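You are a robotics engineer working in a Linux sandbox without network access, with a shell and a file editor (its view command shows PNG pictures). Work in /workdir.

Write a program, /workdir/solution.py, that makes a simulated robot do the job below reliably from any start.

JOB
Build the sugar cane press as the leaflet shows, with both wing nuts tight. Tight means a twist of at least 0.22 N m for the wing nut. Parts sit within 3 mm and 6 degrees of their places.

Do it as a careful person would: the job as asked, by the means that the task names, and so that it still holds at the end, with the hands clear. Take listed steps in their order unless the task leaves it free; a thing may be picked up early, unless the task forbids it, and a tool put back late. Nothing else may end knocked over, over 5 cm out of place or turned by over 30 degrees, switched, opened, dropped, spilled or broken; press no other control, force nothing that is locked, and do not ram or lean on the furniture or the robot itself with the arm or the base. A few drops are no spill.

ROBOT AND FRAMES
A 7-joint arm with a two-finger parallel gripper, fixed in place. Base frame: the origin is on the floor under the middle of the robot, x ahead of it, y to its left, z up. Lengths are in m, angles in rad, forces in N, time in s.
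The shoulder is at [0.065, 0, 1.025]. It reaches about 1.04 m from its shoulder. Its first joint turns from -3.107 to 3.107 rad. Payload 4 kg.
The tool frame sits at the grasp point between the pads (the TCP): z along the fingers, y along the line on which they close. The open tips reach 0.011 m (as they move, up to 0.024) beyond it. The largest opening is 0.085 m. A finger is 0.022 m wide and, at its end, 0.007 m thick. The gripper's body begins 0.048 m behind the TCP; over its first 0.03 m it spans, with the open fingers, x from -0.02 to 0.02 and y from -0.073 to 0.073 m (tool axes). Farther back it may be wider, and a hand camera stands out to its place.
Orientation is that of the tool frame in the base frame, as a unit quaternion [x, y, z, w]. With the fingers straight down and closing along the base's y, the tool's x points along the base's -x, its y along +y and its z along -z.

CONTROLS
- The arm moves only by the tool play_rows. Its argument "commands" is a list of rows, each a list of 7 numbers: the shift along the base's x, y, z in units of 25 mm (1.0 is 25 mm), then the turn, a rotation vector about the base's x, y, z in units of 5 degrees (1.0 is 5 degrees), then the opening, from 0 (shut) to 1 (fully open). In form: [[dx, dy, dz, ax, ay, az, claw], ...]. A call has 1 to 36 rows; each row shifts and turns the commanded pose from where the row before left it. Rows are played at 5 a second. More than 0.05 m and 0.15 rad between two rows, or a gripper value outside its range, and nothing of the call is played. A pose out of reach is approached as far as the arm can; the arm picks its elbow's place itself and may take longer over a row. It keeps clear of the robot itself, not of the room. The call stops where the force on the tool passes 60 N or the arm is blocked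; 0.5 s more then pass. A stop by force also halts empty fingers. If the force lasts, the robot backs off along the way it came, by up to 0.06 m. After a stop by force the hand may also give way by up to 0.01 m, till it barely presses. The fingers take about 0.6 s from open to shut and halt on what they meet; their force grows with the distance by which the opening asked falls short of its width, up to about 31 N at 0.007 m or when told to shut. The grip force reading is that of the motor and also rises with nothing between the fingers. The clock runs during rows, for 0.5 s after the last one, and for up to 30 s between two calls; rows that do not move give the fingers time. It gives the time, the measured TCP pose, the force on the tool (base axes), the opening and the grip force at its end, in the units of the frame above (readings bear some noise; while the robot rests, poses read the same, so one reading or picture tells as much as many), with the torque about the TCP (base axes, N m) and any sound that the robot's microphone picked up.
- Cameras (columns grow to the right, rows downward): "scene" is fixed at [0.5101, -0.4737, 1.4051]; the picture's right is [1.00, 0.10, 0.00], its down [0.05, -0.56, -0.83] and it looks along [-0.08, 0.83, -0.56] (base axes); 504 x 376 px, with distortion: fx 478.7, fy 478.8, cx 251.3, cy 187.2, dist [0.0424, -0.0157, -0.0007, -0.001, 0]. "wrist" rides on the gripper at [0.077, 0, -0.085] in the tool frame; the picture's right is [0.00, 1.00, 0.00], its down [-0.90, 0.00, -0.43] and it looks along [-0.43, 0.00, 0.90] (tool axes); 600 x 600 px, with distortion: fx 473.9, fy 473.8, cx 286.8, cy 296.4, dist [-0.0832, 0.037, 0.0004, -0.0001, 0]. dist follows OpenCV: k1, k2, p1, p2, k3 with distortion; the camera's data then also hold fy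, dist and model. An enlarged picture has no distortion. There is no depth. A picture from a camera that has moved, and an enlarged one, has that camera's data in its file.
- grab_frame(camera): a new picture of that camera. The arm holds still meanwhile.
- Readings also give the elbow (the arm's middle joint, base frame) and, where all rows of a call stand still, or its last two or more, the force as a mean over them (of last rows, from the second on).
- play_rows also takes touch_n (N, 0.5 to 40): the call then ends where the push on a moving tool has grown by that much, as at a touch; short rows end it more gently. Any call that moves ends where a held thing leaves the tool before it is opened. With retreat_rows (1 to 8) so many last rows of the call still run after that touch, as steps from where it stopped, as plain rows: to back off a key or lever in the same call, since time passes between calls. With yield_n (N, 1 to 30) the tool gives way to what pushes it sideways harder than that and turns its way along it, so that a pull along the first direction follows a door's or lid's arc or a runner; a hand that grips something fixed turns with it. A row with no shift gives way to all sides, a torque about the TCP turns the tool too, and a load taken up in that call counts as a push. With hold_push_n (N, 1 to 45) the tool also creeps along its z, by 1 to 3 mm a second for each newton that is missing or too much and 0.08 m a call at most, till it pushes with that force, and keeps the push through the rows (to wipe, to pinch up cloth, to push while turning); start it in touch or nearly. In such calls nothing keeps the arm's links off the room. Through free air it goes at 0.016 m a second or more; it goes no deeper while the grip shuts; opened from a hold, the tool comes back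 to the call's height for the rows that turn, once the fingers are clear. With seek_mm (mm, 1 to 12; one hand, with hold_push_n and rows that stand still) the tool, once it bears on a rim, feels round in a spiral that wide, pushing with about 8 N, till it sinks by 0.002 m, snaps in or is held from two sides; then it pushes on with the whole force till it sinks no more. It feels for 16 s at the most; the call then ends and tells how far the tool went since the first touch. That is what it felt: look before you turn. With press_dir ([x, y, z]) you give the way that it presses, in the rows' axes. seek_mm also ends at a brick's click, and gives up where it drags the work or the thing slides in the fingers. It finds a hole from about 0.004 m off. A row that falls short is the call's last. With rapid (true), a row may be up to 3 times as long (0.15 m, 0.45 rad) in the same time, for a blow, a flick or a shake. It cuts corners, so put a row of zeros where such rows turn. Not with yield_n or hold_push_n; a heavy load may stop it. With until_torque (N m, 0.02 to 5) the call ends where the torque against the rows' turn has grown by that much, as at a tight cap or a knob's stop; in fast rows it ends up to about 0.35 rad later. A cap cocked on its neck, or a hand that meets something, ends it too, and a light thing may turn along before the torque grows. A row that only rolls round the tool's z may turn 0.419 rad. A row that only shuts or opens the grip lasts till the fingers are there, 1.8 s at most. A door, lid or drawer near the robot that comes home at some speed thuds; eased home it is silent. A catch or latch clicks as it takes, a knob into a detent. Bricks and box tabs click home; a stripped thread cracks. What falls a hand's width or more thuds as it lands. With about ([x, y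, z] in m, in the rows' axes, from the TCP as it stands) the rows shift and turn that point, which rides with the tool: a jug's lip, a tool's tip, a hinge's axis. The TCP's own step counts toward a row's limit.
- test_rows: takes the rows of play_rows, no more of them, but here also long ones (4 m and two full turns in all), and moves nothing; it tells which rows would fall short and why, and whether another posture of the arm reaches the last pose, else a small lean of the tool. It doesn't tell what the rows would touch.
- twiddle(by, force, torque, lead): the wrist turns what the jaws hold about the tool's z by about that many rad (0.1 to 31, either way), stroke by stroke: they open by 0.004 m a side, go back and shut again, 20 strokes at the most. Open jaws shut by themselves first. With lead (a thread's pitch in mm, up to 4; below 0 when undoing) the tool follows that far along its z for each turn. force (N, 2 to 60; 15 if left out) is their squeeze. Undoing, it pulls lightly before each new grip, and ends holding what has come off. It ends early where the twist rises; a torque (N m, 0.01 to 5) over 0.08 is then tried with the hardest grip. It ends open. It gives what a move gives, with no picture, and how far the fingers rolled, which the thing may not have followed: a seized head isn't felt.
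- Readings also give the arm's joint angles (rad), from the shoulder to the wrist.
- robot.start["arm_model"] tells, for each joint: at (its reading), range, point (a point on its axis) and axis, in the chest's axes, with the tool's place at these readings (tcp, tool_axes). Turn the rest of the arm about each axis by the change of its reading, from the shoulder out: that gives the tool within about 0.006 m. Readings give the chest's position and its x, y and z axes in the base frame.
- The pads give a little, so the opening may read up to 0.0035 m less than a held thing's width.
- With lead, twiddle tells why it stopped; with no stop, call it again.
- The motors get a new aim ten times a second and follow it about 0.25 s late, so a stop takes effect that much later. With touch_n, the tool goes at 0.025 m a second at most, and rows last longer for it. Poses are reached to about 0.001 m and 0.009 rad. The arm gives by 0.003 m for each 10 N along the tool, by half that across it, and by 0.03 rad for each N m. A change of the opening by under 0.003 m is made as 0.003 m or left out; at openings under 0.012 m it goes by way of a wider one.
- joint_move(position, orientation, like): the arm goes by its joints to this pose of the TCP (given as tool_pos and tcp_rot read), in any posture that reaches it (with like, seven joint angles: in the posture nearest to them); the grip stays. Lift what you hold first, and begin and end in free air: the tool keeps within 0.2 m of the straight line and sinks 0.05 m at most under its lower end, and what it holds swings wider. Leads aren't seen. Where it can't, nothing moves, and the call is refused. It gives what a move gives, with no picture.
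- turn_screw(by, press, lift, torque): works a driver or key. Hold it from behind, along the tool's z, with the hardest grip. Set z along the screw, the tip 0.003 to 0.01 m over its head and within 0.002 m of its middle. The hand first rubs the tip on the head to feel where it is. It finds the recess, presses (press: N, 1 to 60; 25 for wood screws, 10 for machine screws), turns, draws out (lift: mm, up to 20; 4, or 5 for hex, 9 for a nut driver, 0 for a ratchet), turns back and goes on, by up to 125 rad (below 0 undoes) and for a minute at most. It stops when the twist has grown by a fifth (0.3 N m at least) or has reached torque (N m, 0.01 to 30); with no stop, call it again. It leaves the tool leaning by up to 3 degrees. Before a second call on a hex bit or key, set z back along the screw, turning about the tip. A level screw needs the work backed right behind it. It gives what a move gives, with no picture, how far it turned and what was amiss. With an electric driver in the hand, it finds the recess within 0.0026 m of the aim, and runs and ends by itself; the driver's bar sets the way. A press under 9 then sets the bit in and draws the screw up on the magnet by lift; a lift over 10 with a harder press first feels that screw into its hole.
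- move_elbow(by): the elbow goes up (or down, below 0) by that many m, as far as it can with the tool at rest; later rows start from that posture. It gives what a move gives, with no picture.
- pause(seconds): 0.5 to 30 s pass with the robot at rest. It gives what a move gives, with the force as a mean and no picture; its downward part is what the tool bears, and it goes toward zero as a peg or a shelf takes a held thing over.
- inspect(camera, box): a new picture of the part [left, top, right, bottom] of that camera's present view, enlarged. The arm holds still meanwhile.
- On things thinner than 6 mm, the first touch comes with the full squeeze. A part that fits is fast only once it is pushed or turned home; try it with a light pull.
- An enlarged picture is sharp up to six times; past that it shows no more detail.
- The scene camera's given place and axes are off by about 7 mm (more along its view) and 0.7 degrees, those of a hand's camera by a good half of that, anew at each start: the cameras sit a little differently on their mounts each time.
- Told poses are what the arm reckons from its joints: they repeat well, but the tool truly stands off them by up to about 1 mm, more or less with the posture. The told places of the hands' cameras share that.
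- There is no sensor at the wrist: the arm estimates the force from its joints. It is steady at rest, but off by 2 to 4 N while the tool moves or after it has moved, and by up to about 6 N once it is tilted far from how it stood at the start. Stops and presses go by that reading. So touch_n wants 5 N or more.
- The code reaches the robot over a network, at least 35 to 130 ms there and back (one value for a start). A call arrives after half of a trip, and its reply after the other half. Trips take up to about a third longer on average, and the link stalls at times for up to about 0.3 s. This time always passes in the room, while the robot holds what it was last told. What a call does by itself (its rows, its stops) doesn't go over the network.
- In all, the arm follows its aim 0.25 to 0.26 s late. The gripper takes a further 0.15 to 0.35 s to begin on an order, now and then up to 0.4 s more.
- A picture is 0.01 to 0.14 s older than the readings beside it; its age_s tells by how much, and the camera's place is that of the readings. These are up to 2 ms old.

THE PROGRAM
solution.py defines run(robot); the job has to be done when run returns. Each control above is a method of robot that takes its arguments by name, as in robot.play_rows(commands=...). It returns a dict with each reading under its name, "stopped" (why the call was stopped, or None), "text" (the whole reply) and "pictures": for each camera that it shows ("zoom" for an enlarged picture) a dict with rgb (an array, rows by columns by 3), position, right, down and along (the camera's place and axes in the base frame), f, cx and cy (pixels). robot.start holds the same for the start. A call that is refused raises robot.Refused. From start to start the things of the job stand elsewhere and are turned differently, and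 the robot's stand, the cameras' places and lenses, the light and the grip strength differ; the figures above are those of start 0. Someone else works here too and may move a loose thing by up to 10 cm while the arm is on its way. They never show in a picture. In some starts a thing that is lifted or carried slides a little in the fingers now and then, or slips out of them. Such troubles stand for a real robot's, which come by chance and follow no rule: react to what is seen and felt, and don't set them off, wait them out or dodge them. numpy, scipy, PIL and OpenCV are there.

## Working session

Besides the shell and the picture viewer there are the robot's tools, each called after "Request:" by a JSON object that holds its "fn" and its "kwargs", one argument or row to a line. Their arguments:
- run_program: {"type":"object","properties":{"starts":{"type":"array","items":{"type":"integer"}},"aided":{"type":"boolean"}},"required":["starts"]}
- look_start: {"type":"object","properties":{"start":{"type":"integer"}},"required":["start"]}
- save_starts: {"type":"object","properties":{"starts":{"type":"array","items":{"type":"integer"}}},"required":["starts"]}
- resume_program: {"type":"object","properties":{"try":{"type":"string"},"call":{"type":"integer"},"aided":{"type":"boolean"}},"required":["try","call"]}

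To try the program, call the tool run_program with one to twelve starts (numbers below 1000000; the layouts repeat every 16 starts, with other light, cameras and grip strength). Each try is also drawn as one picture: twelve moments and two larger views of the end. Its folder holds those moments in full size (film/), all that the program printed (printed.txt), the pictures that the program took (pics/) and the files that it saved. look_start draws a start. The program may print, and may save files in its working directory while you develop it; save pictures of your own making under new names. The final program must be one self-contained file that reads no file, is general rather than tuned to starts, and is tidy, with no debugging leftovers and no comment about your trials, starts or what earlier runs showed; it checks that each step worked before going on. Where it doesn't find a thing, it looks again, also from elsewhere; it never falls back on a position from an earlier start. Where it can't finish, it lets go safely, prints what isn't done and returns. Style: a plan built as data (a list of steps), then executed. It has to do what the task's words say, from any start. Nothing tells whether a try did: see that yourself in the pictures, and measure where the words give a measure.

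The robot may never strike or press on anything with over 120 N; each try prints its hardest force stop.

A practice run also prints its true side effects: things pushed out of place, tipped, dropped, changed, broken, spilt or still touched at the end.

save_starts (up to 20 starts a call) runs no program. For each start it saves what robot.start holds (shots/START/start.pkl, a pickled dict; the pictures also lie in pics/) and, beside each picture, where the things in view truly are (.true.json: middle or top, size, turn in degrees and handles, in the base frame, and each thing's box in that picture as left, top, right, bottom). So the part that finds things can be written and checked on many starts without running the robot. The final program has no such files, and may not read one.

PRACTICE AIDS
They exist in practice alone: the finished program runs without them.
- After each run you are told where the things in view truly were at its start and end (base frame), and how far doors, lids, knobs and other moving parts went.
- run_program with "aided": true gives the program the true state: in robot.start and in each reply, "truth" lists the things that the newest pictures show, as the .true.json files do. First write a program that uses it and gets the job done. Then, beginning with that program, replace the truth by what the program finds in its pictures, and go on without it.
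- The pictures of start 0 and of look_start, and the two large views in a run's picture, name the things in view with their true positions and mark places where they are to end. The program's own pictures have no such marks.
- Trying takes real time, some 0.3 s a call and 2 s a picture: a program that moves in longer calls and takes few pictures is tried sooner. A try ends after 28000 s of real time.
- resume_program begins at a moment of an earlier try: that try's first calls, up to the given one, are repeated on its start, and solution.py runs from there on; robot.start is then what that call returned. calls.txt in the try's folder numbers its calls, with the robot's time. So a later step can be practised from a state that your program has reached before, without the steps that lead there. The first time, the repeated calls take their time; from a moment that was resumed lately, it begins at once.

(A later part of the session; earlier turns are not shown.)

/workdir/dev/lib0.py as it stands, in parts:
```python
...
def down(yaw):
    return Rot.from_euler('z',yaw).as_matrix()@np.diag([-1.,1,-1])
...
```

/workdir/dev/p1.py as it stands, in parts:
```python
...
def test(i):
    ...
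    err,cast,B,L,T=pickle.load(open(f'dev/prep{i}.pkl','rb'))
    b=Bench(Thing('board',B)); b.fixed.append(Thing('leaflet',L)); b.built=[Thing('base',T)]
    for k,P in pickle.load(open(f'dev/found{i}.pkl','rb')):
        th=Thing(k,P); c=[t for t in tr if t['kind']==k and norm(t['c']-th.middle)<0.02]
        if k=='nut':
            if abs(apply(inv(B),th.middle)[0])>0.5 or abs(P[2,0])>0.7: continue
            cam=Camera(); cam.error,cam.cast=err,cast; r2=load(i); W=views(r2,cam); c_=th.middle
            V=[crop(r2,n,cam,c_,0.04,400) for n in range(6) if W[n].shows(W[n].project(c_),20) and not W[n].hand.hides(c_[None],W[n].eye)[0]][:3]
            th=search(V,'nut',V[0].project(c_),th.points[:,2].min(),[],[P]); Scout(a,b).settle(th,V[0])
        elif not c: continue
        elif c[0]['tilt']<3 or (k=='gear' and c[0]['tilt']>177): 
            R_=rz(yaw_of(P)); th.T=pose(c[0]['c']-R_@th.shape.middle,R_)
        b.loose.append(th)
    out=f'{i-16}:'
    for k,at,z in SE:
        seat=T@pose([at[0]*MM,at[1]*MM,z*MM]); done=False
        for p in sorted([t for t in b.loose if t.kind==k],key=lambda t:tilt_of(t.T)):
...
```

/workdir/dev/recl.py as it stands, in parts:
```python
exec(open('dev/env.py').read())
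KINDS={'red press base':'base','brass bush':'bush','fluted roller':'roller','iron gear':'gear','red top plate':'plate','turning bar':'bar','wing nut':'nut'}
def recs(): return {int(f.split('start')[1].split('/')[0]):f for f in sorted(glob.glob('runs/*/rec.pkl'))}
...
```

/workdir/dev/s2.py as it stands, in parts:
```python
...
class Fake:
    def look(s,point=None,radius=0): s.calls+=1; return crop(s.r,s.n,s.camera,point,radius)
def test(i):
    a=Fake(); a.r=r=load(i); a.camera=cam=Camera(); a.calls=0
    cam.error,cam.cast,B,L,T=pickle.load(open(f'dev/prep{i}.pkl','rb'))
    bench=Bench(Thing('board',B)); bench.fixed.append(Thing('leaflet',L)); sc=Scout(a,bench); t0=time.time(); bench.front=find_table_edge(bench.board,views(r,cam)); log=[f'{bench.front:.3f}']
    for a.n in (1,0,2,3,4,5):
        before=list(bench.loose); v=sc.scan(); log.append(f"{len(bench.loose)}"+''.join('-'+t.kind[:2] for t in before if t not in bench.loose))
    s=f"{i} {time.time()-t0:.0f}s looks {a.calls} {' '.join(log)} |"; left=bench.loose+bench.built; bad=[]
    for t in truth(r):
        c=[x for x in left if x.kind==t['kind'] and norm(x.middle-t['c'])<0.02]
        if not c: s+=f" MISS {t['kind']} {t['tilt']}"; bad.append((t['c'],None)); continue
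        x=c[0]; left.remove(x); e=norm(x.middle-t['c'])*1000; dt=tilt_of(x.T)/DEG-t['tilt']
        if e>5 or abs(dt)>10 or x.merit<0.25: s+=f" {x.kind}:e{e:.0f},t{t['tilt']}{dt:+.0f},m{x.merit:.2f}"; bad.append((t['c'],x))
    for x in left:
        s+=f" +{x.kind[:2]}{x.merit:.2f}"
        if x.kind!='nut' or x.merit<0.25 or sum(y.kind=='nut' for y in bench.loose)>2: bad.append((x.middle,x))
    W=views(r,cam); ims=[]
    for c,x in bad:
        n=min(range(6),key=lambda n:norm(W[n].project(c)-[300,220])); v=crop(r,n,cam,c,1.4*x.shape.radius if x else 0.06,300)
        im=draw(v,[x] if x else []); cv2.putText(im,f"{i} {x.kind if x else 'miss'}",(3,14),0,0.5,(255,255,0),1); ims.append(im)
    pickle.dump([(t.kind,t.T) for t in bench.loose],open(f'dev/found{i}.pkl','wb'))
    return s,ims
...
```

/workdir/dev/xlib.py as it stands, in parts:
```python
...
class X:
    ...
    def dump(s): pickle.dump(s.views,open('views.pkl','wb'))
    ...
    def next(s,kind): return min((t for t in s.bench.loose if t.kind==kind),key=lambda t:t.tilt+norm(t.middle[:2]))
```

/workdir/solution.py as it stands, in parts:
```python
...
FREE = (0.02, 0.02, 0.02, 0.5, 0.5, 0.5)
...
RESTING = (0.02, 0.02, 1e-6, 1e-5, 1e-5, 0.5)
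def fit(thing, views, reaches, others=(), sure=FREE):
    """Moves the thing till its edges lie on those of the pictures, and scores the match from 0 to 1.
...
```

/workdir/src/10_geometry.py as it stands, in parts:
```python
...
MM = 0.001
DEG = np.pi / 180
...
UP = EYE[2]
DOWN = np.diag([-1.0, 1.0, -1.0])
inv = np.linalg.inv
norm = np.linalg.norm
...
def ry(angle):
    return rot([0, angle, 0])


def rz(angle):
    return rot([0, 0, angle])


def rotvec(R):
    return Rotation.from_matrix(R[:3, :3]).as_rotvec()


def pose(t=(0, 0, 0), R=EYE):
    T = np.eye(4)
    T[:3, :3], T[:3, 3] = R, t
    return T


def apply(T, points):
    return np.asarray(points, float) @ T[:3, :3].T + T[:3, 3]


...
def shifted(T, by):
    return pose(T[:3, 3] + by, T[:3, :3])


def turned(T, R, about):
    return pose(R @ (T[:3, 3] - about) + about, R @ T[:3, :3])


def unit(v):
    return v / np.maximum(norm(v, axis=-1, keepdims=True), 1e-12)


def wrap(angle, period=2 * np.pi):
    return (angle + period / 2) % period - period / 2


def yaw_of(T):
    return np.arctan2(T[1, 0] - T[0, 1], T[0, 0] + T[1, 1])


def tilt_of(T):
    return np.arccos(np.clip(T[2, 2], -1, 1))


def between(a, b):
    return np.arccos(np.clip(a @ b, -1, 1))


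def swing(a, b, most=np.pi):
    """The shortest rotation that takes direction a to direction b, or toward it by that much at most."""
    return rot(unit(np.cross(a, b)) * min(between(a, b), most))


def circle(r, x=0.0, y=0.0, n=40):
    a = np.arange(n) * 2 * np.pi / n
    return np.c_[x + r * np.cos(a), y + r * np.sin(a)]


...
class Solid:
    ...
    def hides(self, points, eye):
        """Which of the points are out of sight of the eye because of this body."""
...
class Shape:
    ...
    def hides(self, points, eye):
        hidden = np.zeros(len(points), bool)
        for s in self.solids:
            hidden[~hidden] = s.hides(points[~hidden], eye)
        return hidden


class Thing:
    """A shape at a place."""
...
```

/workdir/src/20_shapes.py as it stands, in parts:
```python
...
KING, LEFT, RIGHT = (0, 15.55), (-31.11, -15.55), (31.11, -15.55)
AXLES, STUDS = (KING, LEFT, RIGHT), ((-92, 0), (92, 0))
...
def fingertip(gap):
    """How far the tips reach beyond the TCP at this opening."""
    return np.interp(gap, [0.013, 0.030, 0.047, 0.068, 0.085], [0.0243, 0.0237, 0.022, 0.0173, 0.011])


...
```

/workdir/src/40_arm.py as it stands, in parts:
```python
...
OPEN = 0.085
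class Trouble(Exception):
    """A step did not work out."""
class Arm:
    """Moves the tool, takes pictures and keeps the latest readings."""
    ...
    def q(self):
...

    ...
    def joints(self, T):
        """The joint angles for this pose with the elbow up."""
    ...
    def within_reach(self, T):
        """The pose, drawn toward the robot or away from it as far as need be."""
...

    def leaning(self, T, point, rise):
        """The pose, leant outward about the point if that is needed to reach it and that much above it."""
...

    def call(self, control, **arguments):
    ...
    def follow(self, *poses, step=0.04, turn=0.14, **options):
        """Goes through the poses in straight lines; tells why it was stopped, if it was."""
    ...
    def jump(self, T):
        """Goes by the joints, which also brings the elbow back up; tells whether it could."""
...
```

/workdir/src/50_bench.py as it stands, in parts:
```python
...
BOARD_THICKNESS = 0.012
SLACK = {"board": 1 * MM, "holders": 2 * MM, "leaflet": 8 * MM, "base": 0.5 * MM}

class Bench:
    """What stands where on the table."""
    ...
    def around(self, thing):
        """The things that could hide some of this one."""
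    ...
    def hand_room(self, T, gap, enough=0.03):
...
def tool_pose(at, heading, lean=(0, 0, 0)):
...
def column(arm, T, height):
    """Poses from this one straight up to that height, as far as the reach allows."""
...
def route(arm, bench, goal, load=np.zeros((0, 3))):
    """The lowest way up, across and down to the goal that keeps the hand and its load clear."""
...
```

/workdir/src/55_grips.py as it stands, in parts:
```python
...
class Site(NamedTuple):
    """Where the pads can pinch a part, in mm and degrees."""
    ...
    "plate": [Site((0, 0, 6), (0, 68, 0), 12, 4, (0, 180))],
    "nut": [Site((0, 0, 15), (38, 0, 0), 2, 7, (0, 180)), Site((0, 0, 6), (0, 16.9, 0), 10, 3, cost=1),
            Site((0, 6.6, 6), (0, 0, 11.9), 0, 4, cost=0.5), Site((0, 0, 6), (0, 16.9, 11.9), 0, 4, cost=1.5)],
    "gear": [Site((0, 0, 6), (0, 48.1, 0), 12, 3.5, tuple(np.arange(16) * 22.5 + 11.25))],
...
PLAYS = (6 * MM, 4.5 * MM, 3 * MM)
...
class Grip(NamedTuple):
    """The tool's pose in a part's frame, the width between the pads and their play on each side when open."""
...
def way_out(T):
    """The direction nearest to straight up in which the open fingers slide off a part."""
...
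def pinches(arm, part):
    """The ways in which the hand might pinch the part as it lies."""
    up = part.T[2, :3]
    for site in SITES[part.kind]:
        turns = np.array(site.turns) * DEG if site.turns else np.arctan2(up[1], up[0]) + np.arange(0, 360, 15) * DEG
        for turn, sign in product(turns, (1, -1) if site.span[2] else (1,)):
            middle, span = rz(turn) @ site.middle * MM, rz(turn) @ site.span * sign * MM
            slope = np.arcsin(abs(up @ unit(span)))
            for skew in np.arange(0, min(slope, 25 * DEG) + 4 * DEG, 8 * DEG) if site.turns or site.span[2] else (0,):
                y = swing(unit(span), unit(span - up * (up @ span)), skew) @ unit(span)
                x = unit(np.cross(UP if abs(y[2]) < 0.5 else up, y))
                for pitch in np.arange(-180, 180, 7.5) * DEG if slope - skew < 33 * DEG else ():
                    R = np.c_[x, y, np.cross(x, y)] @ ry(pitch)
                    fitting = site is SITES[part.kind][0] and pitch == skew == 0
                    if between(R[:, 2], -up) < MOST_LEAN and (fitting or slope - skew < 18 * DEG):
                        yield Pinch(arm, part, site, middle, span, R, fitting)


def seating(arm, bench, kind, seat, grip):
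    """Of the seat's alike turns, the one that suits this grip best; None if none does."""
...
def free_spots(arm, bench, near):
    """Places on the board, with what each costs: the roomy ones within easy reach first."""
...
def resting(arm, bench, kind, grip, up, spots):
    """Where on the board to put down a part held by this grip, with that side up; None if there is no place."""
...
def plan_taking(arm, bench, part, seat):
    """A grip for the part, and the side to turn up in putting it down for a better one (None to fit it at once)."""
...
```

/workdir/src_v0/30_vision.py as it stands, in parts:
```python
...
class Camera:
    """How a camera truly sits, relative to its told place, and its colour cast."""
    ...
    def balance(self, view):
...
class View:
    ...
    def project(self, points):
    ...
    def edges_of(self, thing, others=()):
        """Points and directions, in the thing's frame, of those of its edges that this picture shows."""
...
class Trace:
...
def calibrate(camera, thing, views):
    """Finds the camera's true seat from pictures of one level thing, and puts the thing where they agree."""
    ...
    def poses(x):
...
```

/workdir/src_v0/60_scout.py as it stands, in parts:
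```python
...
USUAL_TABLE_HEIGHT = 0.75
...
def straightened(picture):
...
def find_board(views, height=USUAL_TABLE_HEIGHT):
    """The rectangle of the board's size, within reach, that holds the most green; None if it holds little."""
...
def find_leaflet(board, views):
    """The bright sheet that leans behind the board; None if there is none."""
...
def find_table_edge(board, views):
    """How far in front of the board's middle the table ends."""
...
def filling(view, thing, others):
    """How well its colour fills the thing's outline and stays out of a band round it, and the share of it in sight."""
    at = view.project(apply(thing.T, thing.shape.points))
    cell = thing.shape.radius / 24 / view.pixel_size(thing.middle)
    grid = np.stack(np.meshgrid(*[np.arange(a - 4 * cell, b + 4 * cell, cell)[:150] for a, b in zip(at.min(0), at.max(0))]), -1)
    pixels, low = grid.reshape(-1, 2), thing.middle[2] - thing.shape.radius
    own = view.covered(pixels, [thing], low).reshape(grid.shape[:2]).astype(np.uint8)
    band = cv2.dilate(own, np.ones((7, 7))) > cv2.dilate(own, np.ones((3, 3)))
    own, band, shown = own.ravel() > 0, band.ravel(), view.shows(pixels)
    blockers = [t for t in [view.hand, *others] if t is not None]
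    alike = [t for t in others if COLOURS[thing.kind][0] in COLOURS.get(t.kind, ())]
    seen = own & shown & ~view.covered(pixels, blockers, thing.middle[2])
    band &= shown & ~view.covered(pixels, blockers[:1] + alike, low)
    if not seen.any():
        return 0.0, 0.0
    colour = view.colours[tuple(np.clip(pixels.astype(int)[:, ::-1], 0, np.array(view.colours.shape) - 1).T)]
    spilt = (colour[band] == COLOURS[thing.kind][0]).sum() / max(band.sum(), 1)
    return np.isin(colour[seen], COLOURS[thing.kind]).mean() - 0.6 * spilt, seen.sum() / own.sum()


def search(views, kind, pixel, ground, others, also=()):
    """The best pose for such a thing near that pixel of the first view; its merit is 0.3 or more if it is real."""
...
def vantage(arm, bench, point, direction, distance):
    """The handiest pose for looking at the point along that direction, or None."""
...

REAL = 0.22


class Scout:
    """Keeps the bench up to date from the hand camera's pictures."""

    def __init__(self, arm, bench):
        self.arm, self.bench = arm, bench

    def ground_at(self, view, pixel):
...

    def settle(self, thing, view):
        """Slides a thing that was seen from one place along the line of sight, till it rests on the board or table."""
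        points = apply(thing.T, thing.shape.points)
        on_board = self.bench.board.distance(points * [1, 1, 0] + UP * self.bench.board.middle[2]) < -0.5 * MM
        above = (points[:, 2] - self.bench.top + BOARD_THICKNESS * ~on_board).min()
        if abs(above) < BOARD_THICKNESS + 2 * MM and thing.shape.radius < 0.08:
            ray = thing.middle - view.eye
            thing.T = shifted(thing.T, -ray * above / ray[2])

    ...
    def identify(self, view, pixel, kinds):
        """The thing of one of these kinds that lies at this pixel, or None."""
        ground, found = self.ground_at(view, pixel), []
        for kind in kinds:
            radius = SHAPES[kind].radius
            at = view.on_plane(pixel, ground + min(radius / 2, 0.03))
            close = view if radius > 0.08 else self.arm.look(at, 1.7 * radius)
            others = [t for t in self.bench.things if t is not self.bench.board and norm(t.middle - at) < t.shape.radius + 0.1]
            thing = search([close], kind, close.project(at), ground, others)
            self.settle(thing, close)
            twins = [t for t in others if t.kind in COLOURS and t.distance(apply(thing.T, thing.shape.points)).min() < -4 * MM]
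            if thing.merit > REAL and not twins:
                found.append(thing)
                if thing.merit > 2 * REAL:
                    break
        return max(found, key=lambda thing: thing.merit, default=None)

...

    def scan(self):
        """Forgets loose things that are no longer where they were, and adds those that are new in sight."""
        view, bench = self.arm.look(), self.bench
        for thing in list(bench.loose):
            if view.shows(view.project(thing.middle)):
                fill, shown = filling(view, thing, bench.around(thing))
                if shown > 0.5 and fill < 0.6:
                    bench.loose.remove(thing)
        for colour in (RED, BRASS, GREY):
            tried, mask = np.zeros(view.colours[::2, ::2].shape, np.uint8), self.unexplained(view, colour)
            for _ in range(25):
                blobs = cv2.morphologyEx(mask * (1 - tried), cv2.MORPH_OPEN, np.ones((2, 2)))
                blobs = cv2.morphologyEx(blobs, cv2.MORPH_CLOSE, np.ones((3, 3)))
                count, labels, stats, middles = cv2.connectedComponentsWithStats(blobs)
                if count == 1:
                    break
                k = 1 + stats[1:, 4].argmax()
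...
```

```bash
cd /workdir && python3 - <<'E'
p='src/55_grips.py'; s=open(p).read()
s=s.replace('''    "nut": [Site((0, 0, 15), (38, 0, 0), 2, 7, (0, 180)), Site((0, 0, 6), (0, 16.9, 0), 10, 3, cost=1),
            Site((0, 6.6, 6), (0, 0, 11.9), 0, 4, cost=0.5), Site((0, 0, 6), (0, 16.9, 11.9), 0, 4, cost=1.5)],''','''    "nut": [Site((0, 0, 17), (37.5, 0, 0), 7, 8.5, (0, 180)), Site((0, 0, 6), (0, 16.9, 0), 10, 3, cost=1),
            Site((0, 6.6, 6), (0, 0, 11.9), 0, 4, cost=0.5), Site((0, 0, 6), (0, 16.9, 11.9), 0, 4, cost=1.5),
            Site((0, 0, 0), (16.9, 0, 0), 0, 2, (0, 180), 2)],''')
s=s.replace("slope = np.arcsin(abs(up @ unit(span)))","slope = abs(between(up, unit(span)) - np.pi / 2)")
open(p,'w').write(s)
p='src/50_bench.py'; s=open(p).read()
s=s.replace('"board": 1 * MM','"board": 0.6 * MM')
open(p,'w').write(s)

p='src/60_scout.py'; s=open(p).read()
s=s.replace("apply(thing.T, thing.shape.points)","thing.points")
s=s.replace('''    def scan(self):
        """Forgets''','''    def scan(self, colours=(RED, BRASS, GREY)):
        """Forgets''').replace("for colour in (RED, BRASS, GREY):","for colour in colours:")
s=s.replace('''REAL = 0.22


class Scout:
    """Keeps the bench up to date from the hand camera's pictures."""

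    def __init__(self, arm, bench):
        self.arm, self.bench = arm, bench
''','''def sharpen(thing, views, others):
    """Fits the thing closely in each of the turns in which it looks nearly the same, and keeps the best."""
    r, best = thing.shape.radius / MM, []
    for turn in LOOKALIKES.get(thing.kind, (0,)):
        best.append(fit(Thing(thing.kind, thing.T @ pose(R=rz(turn * DEG))), views, (min(r / 10, 3), 1.2), others))
    best = max(best, key=lambda option: option.score)
    flip = pose(UP * 2 * thing.shape.middle[2], ry(np.pi)) if thing.kind in ("gear", "plate") and best.T[2, 2] < 0 else pose()
    thing.T, thing.score = best.T @ flip, best.score


REAL = 0.22
LOOKALIKES = {"gear": (0, 22.5, 45, 67.5), "plate": (0, 180), "base": (0, 180), "roller": (0, 30, 60)}
BASE_FEET = 0.0055
# Where to look for parts: a point on the board and the slant of the line of sight, both in the board's axes.
STATIONS = [((-0.36, 0.03), (0, 0.2)), ((0, 0.03), (0, 0.2)), ((0.36, 0.03), (0, 0.2)), ((0.3, 0.03), (0.5, 0.1)),
            ((0.03, 0.03), (-0.5, 0.15)), ((-0.3, 0.03), (-0.4, 0.1))]
FURTHER_STATIONS = [((x, y), (slant * side, 0.25)) for y, slant in ((-0.16, 0.55), (0.14, 0.3)) for side in (1, -1)
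                    for x in (-0.48 * side, -0.22 * side, 0.05 * side, 0.32 * side)]


class Scout:
    """Keeps the bench up to date from the hand camera's pictures."""

    def __init__(self, arm):
        self.arm, self.bench = arm, None

    @property
    def base(self):
        return self.bench.built[0]

    def go(self, T):
        if self.arm.follow(*route(self.arm, self.bench, T)):
            raise Trouble("the hand was stopped on its way")
        if abs(self.arm.q[2]) > 0.25:
            self.arm.call("move_elbow", by=0.2)

    def visit(self, stations):
        """Goes to each of the stations that can be reached."""
        for at, slant in stations:
            board = self.bench.board.T
            T = vantage(self.arm, self.bench, apply(board, [*at, 0]), board[:3, :3] @ [*slant, -1], 0.47)
            if T is not None:
                far = abs(wrap(self.arm.joints(T)[0] - self.arm.q[0])) > 0.7 and self.arm.T[2, 3] > self.bench.top + 0.34
                if not (far and self.arm.jump(T)):
                    self.go(T)
                yield

    def find_bench(self):
        """Finds the board and the leaflet roughly, with the scene camera or else with the hand's."""
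        arm = self.arm
        arm.follow(*column(arm, arm.T, USUAL_TABLE_HEIGHT + 0.37))
        views = [straightened(arm.robot.start["pictures"]["scene"])]
        board = find_board(views)
        for azimuth in np.array([60, 20, -20, -60]) * DEG if board is None else ():
            if arm.jump(tool_pose(arm.shoulder + rz(azimuth) @ [0.45, 0, 0.2], azimuth + np.pi / 2)):
                views.append(arm.look())
                board = find_board(views[1:])
        if board is None:
            raise Trouble("the board is not in sight")
        self.bench = Bench(board)
        self.bench.fixed += filter(None, [find_leaflet(board, views)])
        return views[0]

    def circle_base(self):
        """Pictures of the base from five sides."""
        arm, middle = self.arm, self.base.middle
        azimuth = np.arctan2(*(middle - arm.shoulder)[1::-1])
        for heading, pitch, side in ((50, -20, 1), (110, 10, -1), (180, 35, 1), (250, 10, 1), (310, -20, -1)):
            R = rz(azimuth + heading * DEG) @ ry(pitch * DEG) @ DOWN
            T = arm.within_reach(pose(middle + R @ ([0, side * 0.06, 0] - apply(arm.mount, [0, 0, 0.32])), R))
            if self.bench.hand_room(T, OPEN) > 0.01:
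                self.go(T)
                yield arm.look(middle, 0.15)

    def get_bearings(self):
        """Finds the base, learns from it how the hand camera sits, and then places the board and the leaflet well."""
        scene, views, arm = self.find_bench(), [], self.arm
        for _ in self.visit(STATIONS + FURTHER_STATIONS):
            if not views:
                arm.camera.balance(arm.look())
            views.append(self.scan((RED,)))
            if self.bench.built and len(views) > 2:
                break
        else:
            raise Trouble("the base is not in sight")
        base = self.base
        calibrate(arm.camera, base, list(self.circle_base()))
        board = find_board(views, base.T[2, 3] - BASE_FEET) or self.bench.board
        leaflet = find_leaflet(board, views + [scene])
        self.bench = Bench(board)
        self.bench.fixed += filter(None, [leaflet])
        self.bench.built, self.bench.front = [base], find_table_edge(board, views)

    def survey(self, wanted):
        """Looks over the table, from more places if not all the wanted kinds turn up."""
        for n, _ in enumerate(self.visit(STATIONS + FURTHER_STATIONS)):
            self.scan()
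            if n > 1 and not Counter(wanted) - Counter(t.kind for t in self.bench.loose if t.merit > 1.2 * REAL):
                break

    def close_in(self, thing):
        """Brings the camera to where it has a clear, near view of the thing."""
        arm, options, others = self.arm, [], self.bench.around(thing)
        distance, points = 0.22 + 0.8 * thing.shape.radius, thing.points[::7]
        for azimuth in np.arange(0, 360, 45) * DEG:
            T = vantage(arm, self.bench, thing.middle, rz(azimuth) @ [0.45, 0, -1], distance)
            if T is not None:
                eye = (T @ arm.mount)[:3, 3]
                hidden = np.any([np.zeros(len(points))] + [t.hides(points, eye) for t in others], 0).mean()
                astray, q7 = abs(norm(eye - thing.middle) - distance), arm.joints(T)[6]
                options.append((5 * hidden + 10 * astray + 0.1 * abs(q7 - arm.q[6]) + tilt_of(T @ pose(R=DOWN)), azimuth, T))
        if not options:
            raise Trouble(f"there is no way to look at the {thing.kind}")
        self.go(min(options)[2])

    def look_closely(self, thing):
        """Enlarged pictures of the thing from either side of where the hand is."""
        arm, start, views = self.arm, self.arm.T, []
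        for side in (-1, 1):
            shifts = (arm.within_reach(shifted(start, start[:3, 1] * side * d)) for d in (0.075, 0.05, 0.025))
            self.go(next((T for T in shifts if self.bench.hand_room(T, OPEN) > 0.015), start))
            views.append(arm.look(thing.middle, 1.3 * thing.shape.radius + 0.008))
        return views

    def study(self, part):
        """Finds out exactly how a loose part lies; returns it, or what has been found in its place."""
        bench, middle, kind = self.bench, part.middle, part.kind
        self.close_in(part)
        self.scan()
        part = min((t for t in bench.loose if t.kind == kind), key=lambda t: norm(t.middle - middle), default=None)
        if part is None or norm(part.middle - middle) > 0.03:
            raise Trouble(f"the {kind} is not where it was seen")
        views, others = self.look_closely(part), bench.around(part)
        found = search(views, kind, views[0].project(part.middle), part.points[:, 2].min(), others, [part.T])
        sharpen(found, views, others)
        if found.merit < 0.8 * REAL:
            bench.loose.remove(part)
            raise Trouble(f"what looked like a {kind} is none")
        part.T, part.score = found.T, found.score
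        self.settle(part, part.middle + UP, 2.5 * MM)
        return part
''')
s=s.replace('''    def settle(self, thing, view):
        """Slides a thing that was seen from one place along the line of sight, till it rests on the board or table."""''','''    def settle(self, thing, eye, most):
        """Slides a thing along the line from the eye till it rests on the board or table, if it is that near to it."""''')
s=s.replace("if abs(above) < BOARD_THICKNESS + 2 * MM and thing.shape.radius < 0.08:\n            ray = thing.middle - view.eye","if abs(above) < most and thing.shape.radius < 0.08:\n            ray = thing.middle - eye")
s=s.replace("self.settle(thing, close)","self.settle(thing, close.eye, BOARD_THICKNESS + 2 * MM)")
open(p,'w').write(s)
for p in ('dev/p1.py',):
    s=open(p).read(); s=s.replace("Scout(a,b).settle(th,V[0])","sc=Scout(a); sc.bench=b; sc.settle(th,th.middle+UP,0.004)"); open(p,'w').write(s)
p='dev/s2.py'; s=open(p).read(); s=s.replace("sc=Scout(a,bench);","sc=Scout(a); sc.bench=bench;"); open(p,'w').write(s)
E
cat > src/70_handler.py <<'E'
# ---------------------------------------------------------------- taking and putting down
STEADY = (0.02, 0.02, 1e-6, 0.02, 0.02, 0.5)


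class Handler:
    """Takes loose parts, carries them and puts them down."""

    def __init__(self, arm, scout):
        self.arm, self.scout = arm, scout
        self.held, self.width, self.doubts = None, 0.0, []

    @property
    def bench(self):
        return self.scout.bench

    @property
    def load(self):
        """The held part where it is now."""
        return Thing(self.held.kind, self.arm.T @ self.held.T)

    @property
    def grip(self):
        return Grip(inv(self.held.T), self.width)

    def check_hold(self):
        if self.held and abs(self.arm.gap - self.width + 1 * MM) > 4 * MM:
            kind, self.held = self.held.kind, None
            raise Trouble(f"the {kind} is not in the fingers")

    def move(self, *poses, **options):
        stopped = self.arm.follow(*poses, **options)
        self.check_hold()
        if stopped and not options.keys() & {"touch_n", "until_torque"}:
            raise Trouble("the hand was stopped on its way")
        return stopped

    def travel(self, T):
        load = self.held.points[::3] if self.held else np.zeros((0, 3))
        self.move(*route(self.arm, self.bench, T, load))

    def picture(self, thing):
        return self.arm.look(thing.middle, 1.25 * thing.shape.radius + 0.005)

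    def sight_load(self):
        """Sees how the part sits in the fingers."""
        load = self.load
        view = self.picture(load)
        tries = [fit(self.load, [view], reaches) for reaches in ((2, 1.2, 0.8), (6, 3, 1.5, 0.8))]
        load = max(tries, key=lambda thing: thing.score)
        self.held.T = inv(self.arm.T) @ load.T

    def pick(self, part, grip):
        arm, bench = self.arm, self.bench
        arm.asked_gap = grip.opening
        T = part.T @ grip.T
        out = way_out(T)
        self.travel(arm.within_reach(shifted(T, out * 0.035)))
        seen = fit(Thing(part.kind, part.T), [self.picture(part)], (4, 2, 1.2), bench.around(part), STEADY)
        if seen.score < 0.5 * part.score or norm(seen.middle - part.middle) > 4 * MM:
            raise Trouble(f"the {part.kind} has been moved")
        T = shifted(T, apply(seen.T @ inv(part.T), T[:3, 3] + T[:3, 2] * fingertip(grip.width)) - apply(T, UP * fingertip(grip.width)))
        self.move(arm.within_reach(shifted(T, out * 0.014)), step=0.012)
        self.move(T, step=0.003, touch_n=8)
        if norm(arm.T[:3, 3] - T[:3, 3]) > 2.5 * MM:
            raise Trouble(f"the fingers met something beside the {part.kind}")
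        arm.grip(0)
        self.held, self.width = Thing(part.kind, inv(T) @ shifted(part.T, T[:3, 3] - (part.T @ grip.T)[:3, 3])), grip.width
        self.check_hold()
        bench.loose.remove(part)
        self.move(arm.within_reach(shifted(arm.T, out * 0.012)), step=0.006)
        self.move(arm.within_reach(shifted(arm.T, out * 0.024)), step=0.012)
        self.sight_load()

    def release(self, play=PLAYS[-1]):
        """Lets go and draws the hand off; returns the part where it was let go."""
        arm, part = self.arm, self.load
        self.held = None
        arm.grip(self.width + 2 * play)
        self.move(arm.within_reach(shifted(arm.T, way_out(arm.T) * 0.012)), step=0.006)
        self.move(arm.within_reach(shifted(arm.T, way_out(arm.T) * 0.035)), step=0.018)
        return part

    def put_down(self, up):
        """Puts the held part on a free place of the board, with that side up."""
        arm, bench, kind = self.arm, self.bench, self.held.kind
        P = resting(arm, bench, kind, self.grip, up, free_spots(arm, bench, self.load.middle))
        if P is None:
            raise Trouble(f"there is no place to put the {kind} down")
        self.travel(arm.within_reach(shifted(P @ self.grip.T, UP * 0.025)))
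        self.sight_load()
        T = P @ self.grip.T
        self.move(shifted(T, UP * 0.008), step=0.01)
        self.move(shifted(T, -UP * 0.5 * MM), step=0.002, touch_n=6)
        part = self.release()
        part.T, part.merit = P, 1.0
        if up[2] > 0.8:
            part.T = pose([*P[:2, 3], bench.top], rz(yaw_of(P)))
        bench.loose.append(part)
        return part

    def choose(self, kind):
        """The loose part of this kind that looks the easiest to take."""
        def bother(part):
            doubts = sum(norm(part.middle - place) < 0.02 for place in self.doubts)
            return 2 * doubts + tilt_of(part.T) + norm(part.middle - self.scout.base.middle) + 2 * (part.merit < 1.4 * REAL)
        return min((t for t in self.bench.loose if t.kind == kind), key=bother, default=None)

    def fetch(self, kind, seat):
        """Ends holding a part of this kind in a grip that suits the seat, having regripped it as often as need be."""
        part = self.choose(kind)
        if part is None or any(norm(part.middle - place) < 0.02 for place in self.doubts):
            self.scout.survey([kind] * (1 + sum(t.kind == kind for t in self.bench.loose) * (part is not None)))
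            part = self.choose(kind)
        if part is None:
            raise Trouble(f"no {kind} is in sight")
        for _ in range(5):
            self.arm.asked_gap = OPEN
            self.doubts.append(part.middle)
            part = self.scout.study(part)
            plan = plan_taking(self.arm, self.bench, part, seat)
            if plan is None:
                raise Trouble(f"there is no way to take the {kind}")
            grip, up = plan
            self.pick(part, grip)
            self.doubts.pop()
            if up is None:
                return
            part = self.put_down(up)
        raise Trouble(f"the {kind} won't stand upright")


E
cat > src/80_builder.py <<'E'
# ---------------------------------------------------------------- building
class Step(NamedTuple):
    """One part to fit; lengths in mm and turns in degrees, in the base's frame."""
    name: str
    kind: str
    action: str
    at: tuple
    height: float
    entry: float        # how far above its seat it first meets the press
    turn: float = 0.0
    guide: str = ""     # the kind of the part that it goes onto, if it is aimed at that


SPINDLES = (("back", KING, 0), ("left", LEFT, 11.25), ("right", RIGHT, 11.25))
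PLAN = [
    *(Step(f"lower {side} bush", "bush", "slide", at, 17, 11.6) for side, at, _ in SPINDLES),
    *(Step(f"{side} roller", "roller", "slide", at, 18.6, 18, turn) for side, at, turn in SPINDLES),
    Step("top plate", "plate", "slide", (0, 0), 99.5, 47.6),
    *(Step(f"upper {side} bush", "bush", "slide", at, 99.9, 46.7, guide="roller") for side, at, _ in SPINDLES),
    *(Step(f"{side} wing nut", "nut", "screw", at, 111.5, 14) for side, at in zip(("left", "right"), STUDS)),
    *(Step(f"{side} gear", "gear", "key", at, 119.5, 27.1, turn, "roller") for side, at, turn in SPINDLES),
    Step("turning bar", "bar", "key", KING, 131.5, 15, guide="gear"),
]


def alike(seat, T, folds):
    """Of the seat's alike turns, the one nearest to pose T."""
    turn = yaw_of(inv(seat) @ T)
    return seat @ pose(R=rz(turn - wrap(turn, 2 * np.pi / folds) if folds else turn))


class Builder(Handler):
    """Fits parts to the press."""

    def seat(self, step):
        return self.scout.base.T @ pose(np.array([*step.at, step.height]) * MM, rz(step.turn * DEG))

    def built(self, kind, at):
        place = apply(self.scout.base.T, np.array([*at, 0]) * MM)
        return min((t for t in self.bench.built if t.kind == kind), key=lambda t: norm((t.middle - place)[:2]))

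    def sight_base(self):
        """Sees where the press stands, past the held part."""
        base = self.scout.base
        seen = fit(Thing("base", base.T), [self.arm.look(base.middle, 0.1)], (3, 1.5, 0.8),
                   [self.load] + self.bench.around(base), RESTING)
        change = seen.T @ inv(base.T)
        for thing in self.bench.built:
            thing.T = change @ thing.T

    def sight_built(self, thing, height, radius):
        view = self.arm.look(apply(thing.T, UP * height), radius)
        return fit(thing, [view], (2, 1, 0.5), [self.load] + self.bench.around(thing), RESTING)

    def tool_at(self, S, rise):
        """The tool's pose that holds the part that far above pose S."""
        S = shifted(S, UP * rise)
        return self.arm.leaning(S @ self.grip.T, S[:3, 3], 0.0)

    def aim(self, step):
        """Holds the part over its seat and looks at both; returns the pose to lower it to."""
        arm, folds = self.arm, self.held.shape.folds
        S = seating(arm, self.bench, step.kind, self.seat(step), self.grip)
        if S is None:
            S = alike(self.seat(step), self.load.T, folds)
        hover = shifted(S @ self.grip.T, UP * (step.entry * MM + 0.055))
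        if step.kind == "bar":
            hover = shifted(hover, hover[:3, 1] * 0.025)
        self.travel(arm.within_reach(hover))
        self.sight_load()
        self.sight_base()
        S = alike(self.seat(step), S, folds)
        if step.guide:
            guide = self.built(step.guide, step.at)
            self.sight_built(guide, guide.shape.high[2] - 0.012, 0.03)
            S[:2, 3] = guide.T[:2, 3]
            if step.action == "key":
                S = turned(S, rz(wrap(yaw_of(guide.T) - yaw_of(S), np.pi / 2)), S[:3, 3])
        return S

    def lower(self, S, rise, push):
        """Lowers the part gently to that far above pose S; returns how far above S it ends."""
        self.move(self.tool_at(S, rise), step=0.002, touch_n=push)
        return self.load.T[2, 3] - S[2, 3]

    def enter(self, step, S, depth, push):
        """Gets the part in, to that far above its seat, feeling about for the way if need be; returns the seat as felt."""
        entry = step.entry * MM
        self.move(self.tool_at(S, entry + 0.010))
        for shift in np.r_[[[0, 0]], circle(0.7 * MM, n=5), circle(1.5 * MM, n=7)]:
            tried = shifted(S, [*shift, 0])
            self.move(self.tool_at(tried, min(self.load.T[2, 3] - S[2, 3] + 3 * MM, entry + 2 * MM)), step=0.004)
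            if self.lower(tried, depth - 3 * MM * (depth == 0), push) < depth + 2.2 * MM:
                return tried
            self.move(shifted(self.arm.T, UP * 1.5 * MM))
        raise Trouble(f"the {step.name} does not go in")

    def slide(self, step):
        self.enter(step, self.aim(step), 0, 15)

    def key(self, step):
        """Puts a gear or the bar on its square, turns it to where it belongs and lowers it."""
        S, turn = self.aim(step), step.turn * DEG + yaw_of(self.scout.base.T)
        period = np.pi / 8 if step.kind == "gear" else np.pi
        if step.at != KING:
            king = self.sight_built(self.built("gear", KING), 0.006, 0.036)
            turn -= wrap(yaw_of(king.T) - yaw_of(self.scout.base.T), period)
        engaged = (step.entry - 11) * MM
        S = self.enter(step, S, engaged, 10)
        S = turned(S, rz(wrap(turn - yaw_of(S), np.pi / 2)), S[:3, 3])
        self.move(self.tool_at(S, engaged), turn=0.05)
        for twist in np.array([0, 2, -2, 4, -4, 7, -7, 10, -10]) * DEG:
            tried = turned(S, rz(twist), S[:3, 3])
            self.move(self.tool_at(tried, engaged), step=0.004)
            if self.lower(tried, -3 * MM, 10) < 2.2 * MM:
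                return
        raise Trouble(f"the {step.name} does not go down")

    def screw(self, step):
        raise Trouble("no")

    def confirm(self, step, part):
        """Looks whether the part sits in its place, and counts it as built if so."""
        seat = alike(self.seat(step), part.T, part.shape.folds)
        part.T = pose(seat[:3, 3], rz(yaw_of(part.T)))
        fit(part, [self.picture(part)], (3, 1.5, 0.8), self.bench.around(part), (0.02, 0.02, 1e-6, 0.01, 0.01, 0.5))
        self.bench.built.append(part)

    def do(self, step):
        self.fetch(step.kind, self.seat(step))
        getattr(self, step.action)(step)
        self.confirm(step, self.release())

    def recover(self):
        arm = self.arm
        if self.held:
            self.move(*column(arm, arm.T, arm.T[2, 3] + 0.06), step=0.015)
            self.put_down(UP)
        else:
            arm.grip(max(arm.gap + 0.008, 0.02))
            arm.follow(arm.within_reach(shifted(arm.T, way_out(arm.T) * 0.05)), step=0.015)
        arm.asked_gap = OPEN


def run(robot):
    arm = Arm(robot)
    scout = Scout(arm)
    builder = Builder(arm, scout)
    scout.get_bearings()
    scout.survey([step.kind for step in PLAN])
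    for step in PLAN:
        for _ in range(5):
            try:
                builder.do(step)
                break
            except Trouble as trouble:
                print(f"{step.name}: {trouble}")
                builder.recover()
        else:
            print("Not done:", step.name)
            return
E
cat > dev/log.py <<'E'
import pickle as _pk, time as _tm, traceback as _tb
np.set_printoptions(precision=1,suppress=True,linewidth=200)
_S=dict(n=0,calls=0,pics=0,arm=None,t0=_tm.time(),views=[])
def show(T): return f"{T[:3,3]*1000} yaw {yaw_of(T)/DEG:.1f} lean {rotvec(swing(UP,T[:3,2]))[:2]/DEG}"
def _say(*a):
    print(f"[{_S['arm'].state['time_s']:.0f}s c{_S['calls']}]",*a)
def _draw(view,things,others=()):
    im=view.rgb.copy()
    for th in things:
        p,t=view.edges_of(th,[o for o in list(things)+list(others) if o is not th])
        for u in view.project(apply(th.T,p)): cv2.circle(im,tuple(np.round(u*16).astype(int)),14,(0,255,255) if th.kind in('base','plate','bar') else (255,0,255),-1,cv2.LINE_AA,4)
    return im
def _snap(view,things,tag,others=()):
    cv2.imwrite(f"v{_S['calls']:04d}_{tag}.jpg",_draw(view,things,others)[...,::-1],[cv2.IMWRITE_JPEG_QUALITY,80])
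def _wrap(owner,name):
    def deco(f):
        old=owner[name] if isinstance(owner,dict) else getattr(owner,name)
        new=lambda *a,**k:f(old,*a,**k)
        if isinstance(owner,dict): owner[name]=new
        else: setattr(owner,name,new)
    return deco
@_wrap(Arm,'__init__')
def _(old,s,robot): old(s,robot); _S['arm']=s
@_wrap(Arm,'call')
def _(old,s,control,**k):
    _S['calls']+=1; r=old(s,control,**k); st=s.state
    snd=[l for l in st['text'].splitlines() if 'sound' in l.lower() or 'heard' in l.lower()]
    if (r and not 'touch_n' in k) or snd or control not in('play_rows',): _say('   call',control,'stop:',(r or '')[:90],'F',np.array(st['ft_force']),'gap',round(st['finger_gap']*1000,1),f'q3 {s.q[2]:.2f}',snd or '')
    return r
@_wrap(Arm,'look')
def _(old,s,*a):
    _S['calls']+=1; _S['pics']+=1; v=_S['view']=old(s,*a); _S['prev']=_S.get('last'); _S['last']=v
    _S['views'].append((_S['calls'],v.f,v.centre,v.told,s.T,s.gap)); return v
def _rel(s,T): return show(inv(s.bench.board.T)@T)
@_wrap(Scout,'get_bearings')
def _(old,s):
    old(s); c=s.arm.camera; _say('bearings base',show(s.base.T),'cam',c.error[:3,3]*1000,rotvec(c.error)/DEG*10,'front',round(s.bench.front,3),'leaflet',[_rel(s,t.T) for t in s.bench.fixed[2:]])
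@_wrap(Scout,'scan')
def _(old,s,*a):
    before=list(s.bench.loose); v=old(s,*a); f=lambda t:f"{t.kind}{np.round(apply(inv(s.bench.board.T),t.middle)*1000).astype(int).tolist()}t{tilt_of(t.T)/DEG:.0f}m{t.merit:.2f}"
    ch=['-'+f(t) for t in before if t not in s.bench.loose]+['+'+f(t) for t in s.bench.loose if t not in before]
    if ch: _say('  scan',' '.join(ch)); _snap(v,s.bench.loose,'scan',s.bench.built)
    return v
@_wrap(Scout,'survey')
def _(old,s,*a): old(s,*a); _say('survey',dict(Counter(t.kind for t in s.bench.loose)))
@_wrap(Scout,'study')
def _(old,s,part):
    m=part.middle; p=old(s,part); _say(f'  study {p.kind} score {p.score:.2f} moved {norm(p.middle-m)*1000:.1f} tilt {tilt_of(p.T)/DEG:.0f}',_rel(s,p.T)); _snap(_S['last'],[p],'study',s.bench.around(p)); return p
@_wrap(globals(),'plan_taking')
def _(old,arm,bench,part,seat):
    t=_tm.time(); r=old(arm,bench,part,seat)
    if r: g,up=r; _say(f"  plan w{g.width*1000:.1f} play {g.play*1000:.1f} lean {180-tilt_of(part.T@g.T)/DEG:.0f} up {up if up is None else round(between(up,UP)/DEG)} {_tm.time()-t:.1f}s")
    else: _pk.dump(([(t.kind,t.T) for t in bench.fixed],[(t.kind,t.T) for t in bench.built],[(t.kind,t.T) for t in bench.loose if t is not part],(part.kind,part.T),seat,arm.q),open(f"stuck{_S['calls']}.pkl",'wb'))
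    return r
@_wrap(globals(),'fit')
def _(old,thing,views,reaches,others=(),sure=FREE):
    T0,m=thing.T,thing.middle; r=old(thing,views,reaches,others,sure); who=sys._getframe(2).f_code.co_name
    if who in('pick','sight_base','sight_built','confirm'):
        _say(f"   {who} {thing.kind} {thing.score:.2f} shift {(thing.middle-m)*1000} turn {rotvec(thing.T@inv(T0))/DEG}"); _snap(views[-1],[thing],who,others)
    return r
import sys
@_wrap(Handler,'sight_load')
def _(old,s):
    T0,m=s.held.T,s.held.middle
    try: old(s)
    finally:
        if s.held: l=s.load; fit(l,[_S['last']],(0.8,)); _say(f"   load {l.score:.2f} gap {s.arm.gap*1000:.1f} shift {(s.held.middle-m)*1000} turn {rotvec(s.held.T@inv(T0))/DEG}"); _snap(_S['last'],[s.load],'load')
@_wrap(Handler,'move')
def _(old,s,*poses,**k):
    r=old(s,*poses,**k)
    if 'touch_n' in k: _say(f"   guarded{k['touch_n']} {'TOUCH' if r else 'free'} left {(s.arm.T[:3,3]-poses[-1][:3,3])*1000} F {np.array(s.arm.state['ft_force'])}")
    elif norm(s.arm.T[:3,3]-poses[-1][:3,3])>0.002 and not r: _say('   SHORT',(s.arm.T[:3,3]-poses[-1][:3,3])*1000,s.arm.q)
    return r
@_wrap(Handler,'put_down')
def _(old,s,up):
    p=old(s,up); _say('  put',_rel(s,p.T)); return p
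def _save(s,name):
    pack=lambda ts:[(t.kind,t.T,getattr(t,'merit',1),t.score) for t in ts]; a=s.arm; b=s.bench
    _pk.dump(dict(arm={k:v for k,v in a.__dict__.items() if k not in('robot','state','camera')},err=a.camera.error,cast=a.camera.cast,fixed=pack(b.fixed),built=pack(b.built),loose=pack(b.loose),front=b.front,held=s.held and pack([s.held]),width=s.width,calls=_S['calls']),open(name+'.pkl','wb'))
def _load(robot,f):
    st=_pk.load(open(f,'rb')); a=Arm.__new__(Arm); a.__dict__.update(st['arm']); a.robot=robot; a.state=robot.start; a.camera=Camera(); a.camera.error=st['err']; a.camera.cast=st['cast']; _S['arm']=a; _S['calls']=st['calls']
    def un(ps):
        out=[]
        for k,T,m,sc in ps: t=Thing(k,T); t.merit,t.score=m,sc; out.append(t)
        return out
    sc=Scout(a); fx=un(st['fixed']); b=sc.bench=Bench(fx[0]); b.fixed,b.built,b.loose,b.front=fx,un(st['built']),un(st['loose']),st['front']
    s=Builder(a,sc); s.held=st['held'] and un(st['held'])[0]; s.width=st['width']; return s
@_wrap(Builder,'do')
def _(old,s,step):
    _say('==',step.name); _save(s,f"ck{_S['calls']}"); return old(s,step)
@_wrap(globals(),'run')
def _(old,robot):
    try: old(robot)
    except Exception: print(_tb.format_exc()[-1500:])
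    finally:
        _pk.dump(_S['views'],open('views.pkl','wb')); _say('END pics',_S['pics'],f"real {_tm.time()-_S['t0']:.0f}s")
E
cat > dev/t1.py <<'E'
PLAN[:]=PLAN[:10]+PLAN[12:]
E
export OMP_NUM_THREADS=1 OPENBLAS_NUM_THREADS=1; python3 dev/p1.py 17 26; python3 dev/build.py dev/log.py dev/t1.py
```

```text
1: bu bu bu <ro t0 r0 w10 l9>9 t0 1s> ro ro <ro t91 r0 w14 l15>0 t90 3s> <ro t90 r-0 w41 l45>45 t0 1s> ro pl bu <bu t0 r0 w30 l15>15 t0 1s> bu <bu t70 r0 w30 l32>30 t8 2s> bu [nut t1 STUCK 6s] <nu t89 r-20 w12 l8>12 t90 2s> <nu t90 r0 w38 l22>40 t28 2s> nu [nut t1 STUCK 6s] NO-nut ge ge ge ba
10: bu bu <bu t0 r-0 w30 l8>8 t0 3s> bu ro <ro t0 r0 w10 l22>22 t0 1s> ro ro pl bu bu <bu t68 r0 w30 l21>13 t70 2s> <bu t68 r-0 w30 l30>30 t8 2s> bu <nu t88 r-2 w38 l21>40 t28 2s> nu [nut t137 STUCK 1s] NO-nut ge ge <ge t29 r0 w48 l9>20 t10 1s> ge ba
1766 lines
```

Request:
{"fn": "run_program", "kwargs": {
  "starts": [3]
}}

```text
start 3: the program ran to its end; ended at 680 s after 640 calls; force stops 0; side effects: none; picture: runs/024_start3/film.png
truly, at the start (base frame, m): red press base middle [0.4, 0.357, 0.817], turned -45.0 degrees; brass bush middle [-0.002, 0.525, 0.762], turned -54.0 degrees; brass bush middle [0.077, 0.588, 0.762], turned -28.0 degrees; fluted roller middle [0.171, 0.569, 0.816], turned -12.0 degrees; iron gear middle [0.664, 0.025, 0.758], turned -129.0 degrees; brass bush middle [0.104, 0.644, 0.762], turned 134.0 degrees; brass bush middle [0.103, 0.534, 0.762], turned 117.0 degrees; fluted roller middle [0.422, 0.515, 0.816], turned 125.0 degrees; iron gear middle [0.416, 0.072, 0.758], turned 167.0 degrees; brass bush middle [0.25, 0.559, 0.762], turned -49.0 degrees; brass bush middle [0.201, 0.655, 0.762], turned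 -148.0 degrees; fluted roller middle [0.327, 0.556, 0.816], turned -155.0 degrees; iron gear middle [0.538, 0.054, 0.758], turned 68.0 degrees; red top plate middle [0.647, 0.223, 0.766], turned -45.0 degrees; turning bar middle [0.293, 0.251, 0.787], turned -45.0 degrees; wing nut middle [0.567, 0.374, 0.76], turned 37.0 degrees
truly, at the end (base frame, m): red press base middle [0.4, 0.357, 0.817], turned -45.0 degrees; fluted roller middle [0.417, 0.332, 0.84], turned -34.0 degrees; iron gear middle [0.417, 0.331, 0.882], turned -34.0 degrees; iron gear middle [0.418, 0.375, 0.882], turned 132.0 degrees; fluted roller middle [0.374, 0.374, 0.84], turned -122.0 degrees; iron gear middle [0.374, 0.375, 0.882], turned 59.0 degrees; red top plate middle [0.407, 0.364, 0.862], turned -45.0 degrees; turning bar middle [0.419, 0.375, 0.923], turned -44.0 degrees; wing nut middle [0.565, 0.373, 0.76], turned 37.0 degrees; wing nut middle [0.491, -0.039, 0.749], turned 63.0 degrees; green work board middle [0.375, 0.332, 0.756], turned -45.0 degrees; bar rest middle [0.296, 0.254, 0.762], turned -45.0 degrees; cane press leaflet middle [0.389, 0.759, 0.873], turned -49.0 degrees
   SHORT [-1.  -0.7 -2.6] [ 0.6  0.5 -0.4  1.5  0.2  1.1  1.3]
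[610s c569]    guarded10 free left [0.3 0.1 4. ] F [-1.6 -2.3  5.1]
[612s c572]    guarded10 free left [0.3 0.4 4.2] F [-3.2 -0.9  7.1]
[614s c574]    SHORT [-0.1 -1.1 -3.1] [ 0.6  0.6 -0.4  1.5  0.2  1.1  1.3]
[615s c575]    guarded10 free left [-0.2  0.2  4.1] F [-1.4 -2.8  3.9]
[617s c577]    SHORT [-0.2  0.4 -2.9] [ 0.6  0.6 -0.4  1.5  0.2  1.1  1.3]
[618s c578]    guarded10 free left [0.2 0.7 4.1] F [-1.5 -2.6  4.8]
[620s c580]    SHORT [ 0.7 -0.6 -2.9] [ 0.6  0.6 -0.4  1.5  0.2  1.1  1.3]
[621s c581]    guarded10 free left [0.2 0.3 4. ] F [ 0.4 -2.7  5.1]
[623s c583]    SHORT [-0.8  0.5 -3. ] [ 0.6  0.6 -0.4  1.5  0.2  1.1  1.3]
[624s c584]    guarded10 free left [0.4 0.5 4. ] F [-1.6 -1.4  4.6]
[626s c586]    SHORT [ 0.4  0.  -2.1] [ 0.6  0.5 -0.4  1.5  0.2  1.1  1.3]
[627s c587]    guarded10 free left [-0.   0.2  3.9] F [-0.6 -1.1  4.9]
[628s c589]    SHORT [-0.9 -0.1 -2. ] [ 0.6  0.5 -0.4  1.5  0.2  1.1  1.3]
[630s c590]    guarded10 free left [0.5 0.5 3.9] F [-1.5 -2.6  6.9]
[632s c592]    SHORT [-0.3 -0.7 -2. ] [ 0.6  0.5 -0.4  1.5  0.2  1.1  1.3]
[633s c593]    guarded10 free left [1.3 0.8 4.1] F [-2.3 -3.4  5.8]
turning bar: the turning bar does not go in
[635s c595]    SHORT [-0.5 -0.9 -1.9] [ 0.6  0.5 -0.4  1.3  0.2  1.3  1.3]
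[639s c597]    load 0.75 gap 18.0 shift [-2.1 -0.1 -5.7] turn [ 0.9  3.  -0.2]
[642s c599]    guarded6 free left [-0.4  0.3  0.3] F [ 0.  -0.1  1.3]
[646s c602]   put [210.  37.  -0.] yaw 125.0 lean [0. 0.]
[646s c602] == turning bar
[656s c618]   study bar score 0.66 moved 6.3 tilt 0 [208.5  43.    0.3] yaw 124.3 lean [-0.2 -0. ]
[656s c618]   plan w18.0 play 6.0 lean 0 up None 0.0s
[658s c620]    pick bar 0.69 shift [0.1 0.2 0. ] turn [ 0.2  1.8 -0.1]
[661s c622]    guarded8 free left [-0.3  0.2 -0.3] F [ 0.2 -0.6  1.8]
[664s c626]    load 0.79 gap 18.0 shift [ 0.   0.2 -0.4] turn [ 0.  -0.3  0.1]
[668s c628]    load 0.72 gap 18.0 shift [-0.3 -0.1 -0.7] turn [0.1 1.2 0.1]
[668s c629]    sight_base base 0.48 shift [ 0.1 -0.1 -0. ] turn [ 0.  -0.  -0.1]
[668s c630]    sight_built gear 0.77 shift [ 0.3  0.4 -0. ] turn [-0.   0.   1.3]
[672s c633]    guarded10 free left [-0.3 -0.3  0.5] F [-0.2  0.4  0.3]
[676s c636]    guarded10 free left [-0.4  0.1  3.4] F [-1.3 -2.6  6. ]
[678s c638]    SHORT [ 0.1 -0.2 -3.9] [ 0.6  0.6 -0.3  1.4  0.2  1.2  1.4]
[680s c640]    confirm bar 0.74 shift [-0.5 -0.6  0. ] turn [-0.  -0.2  0.2]
[680s c640] END pics 277 real 781s
```

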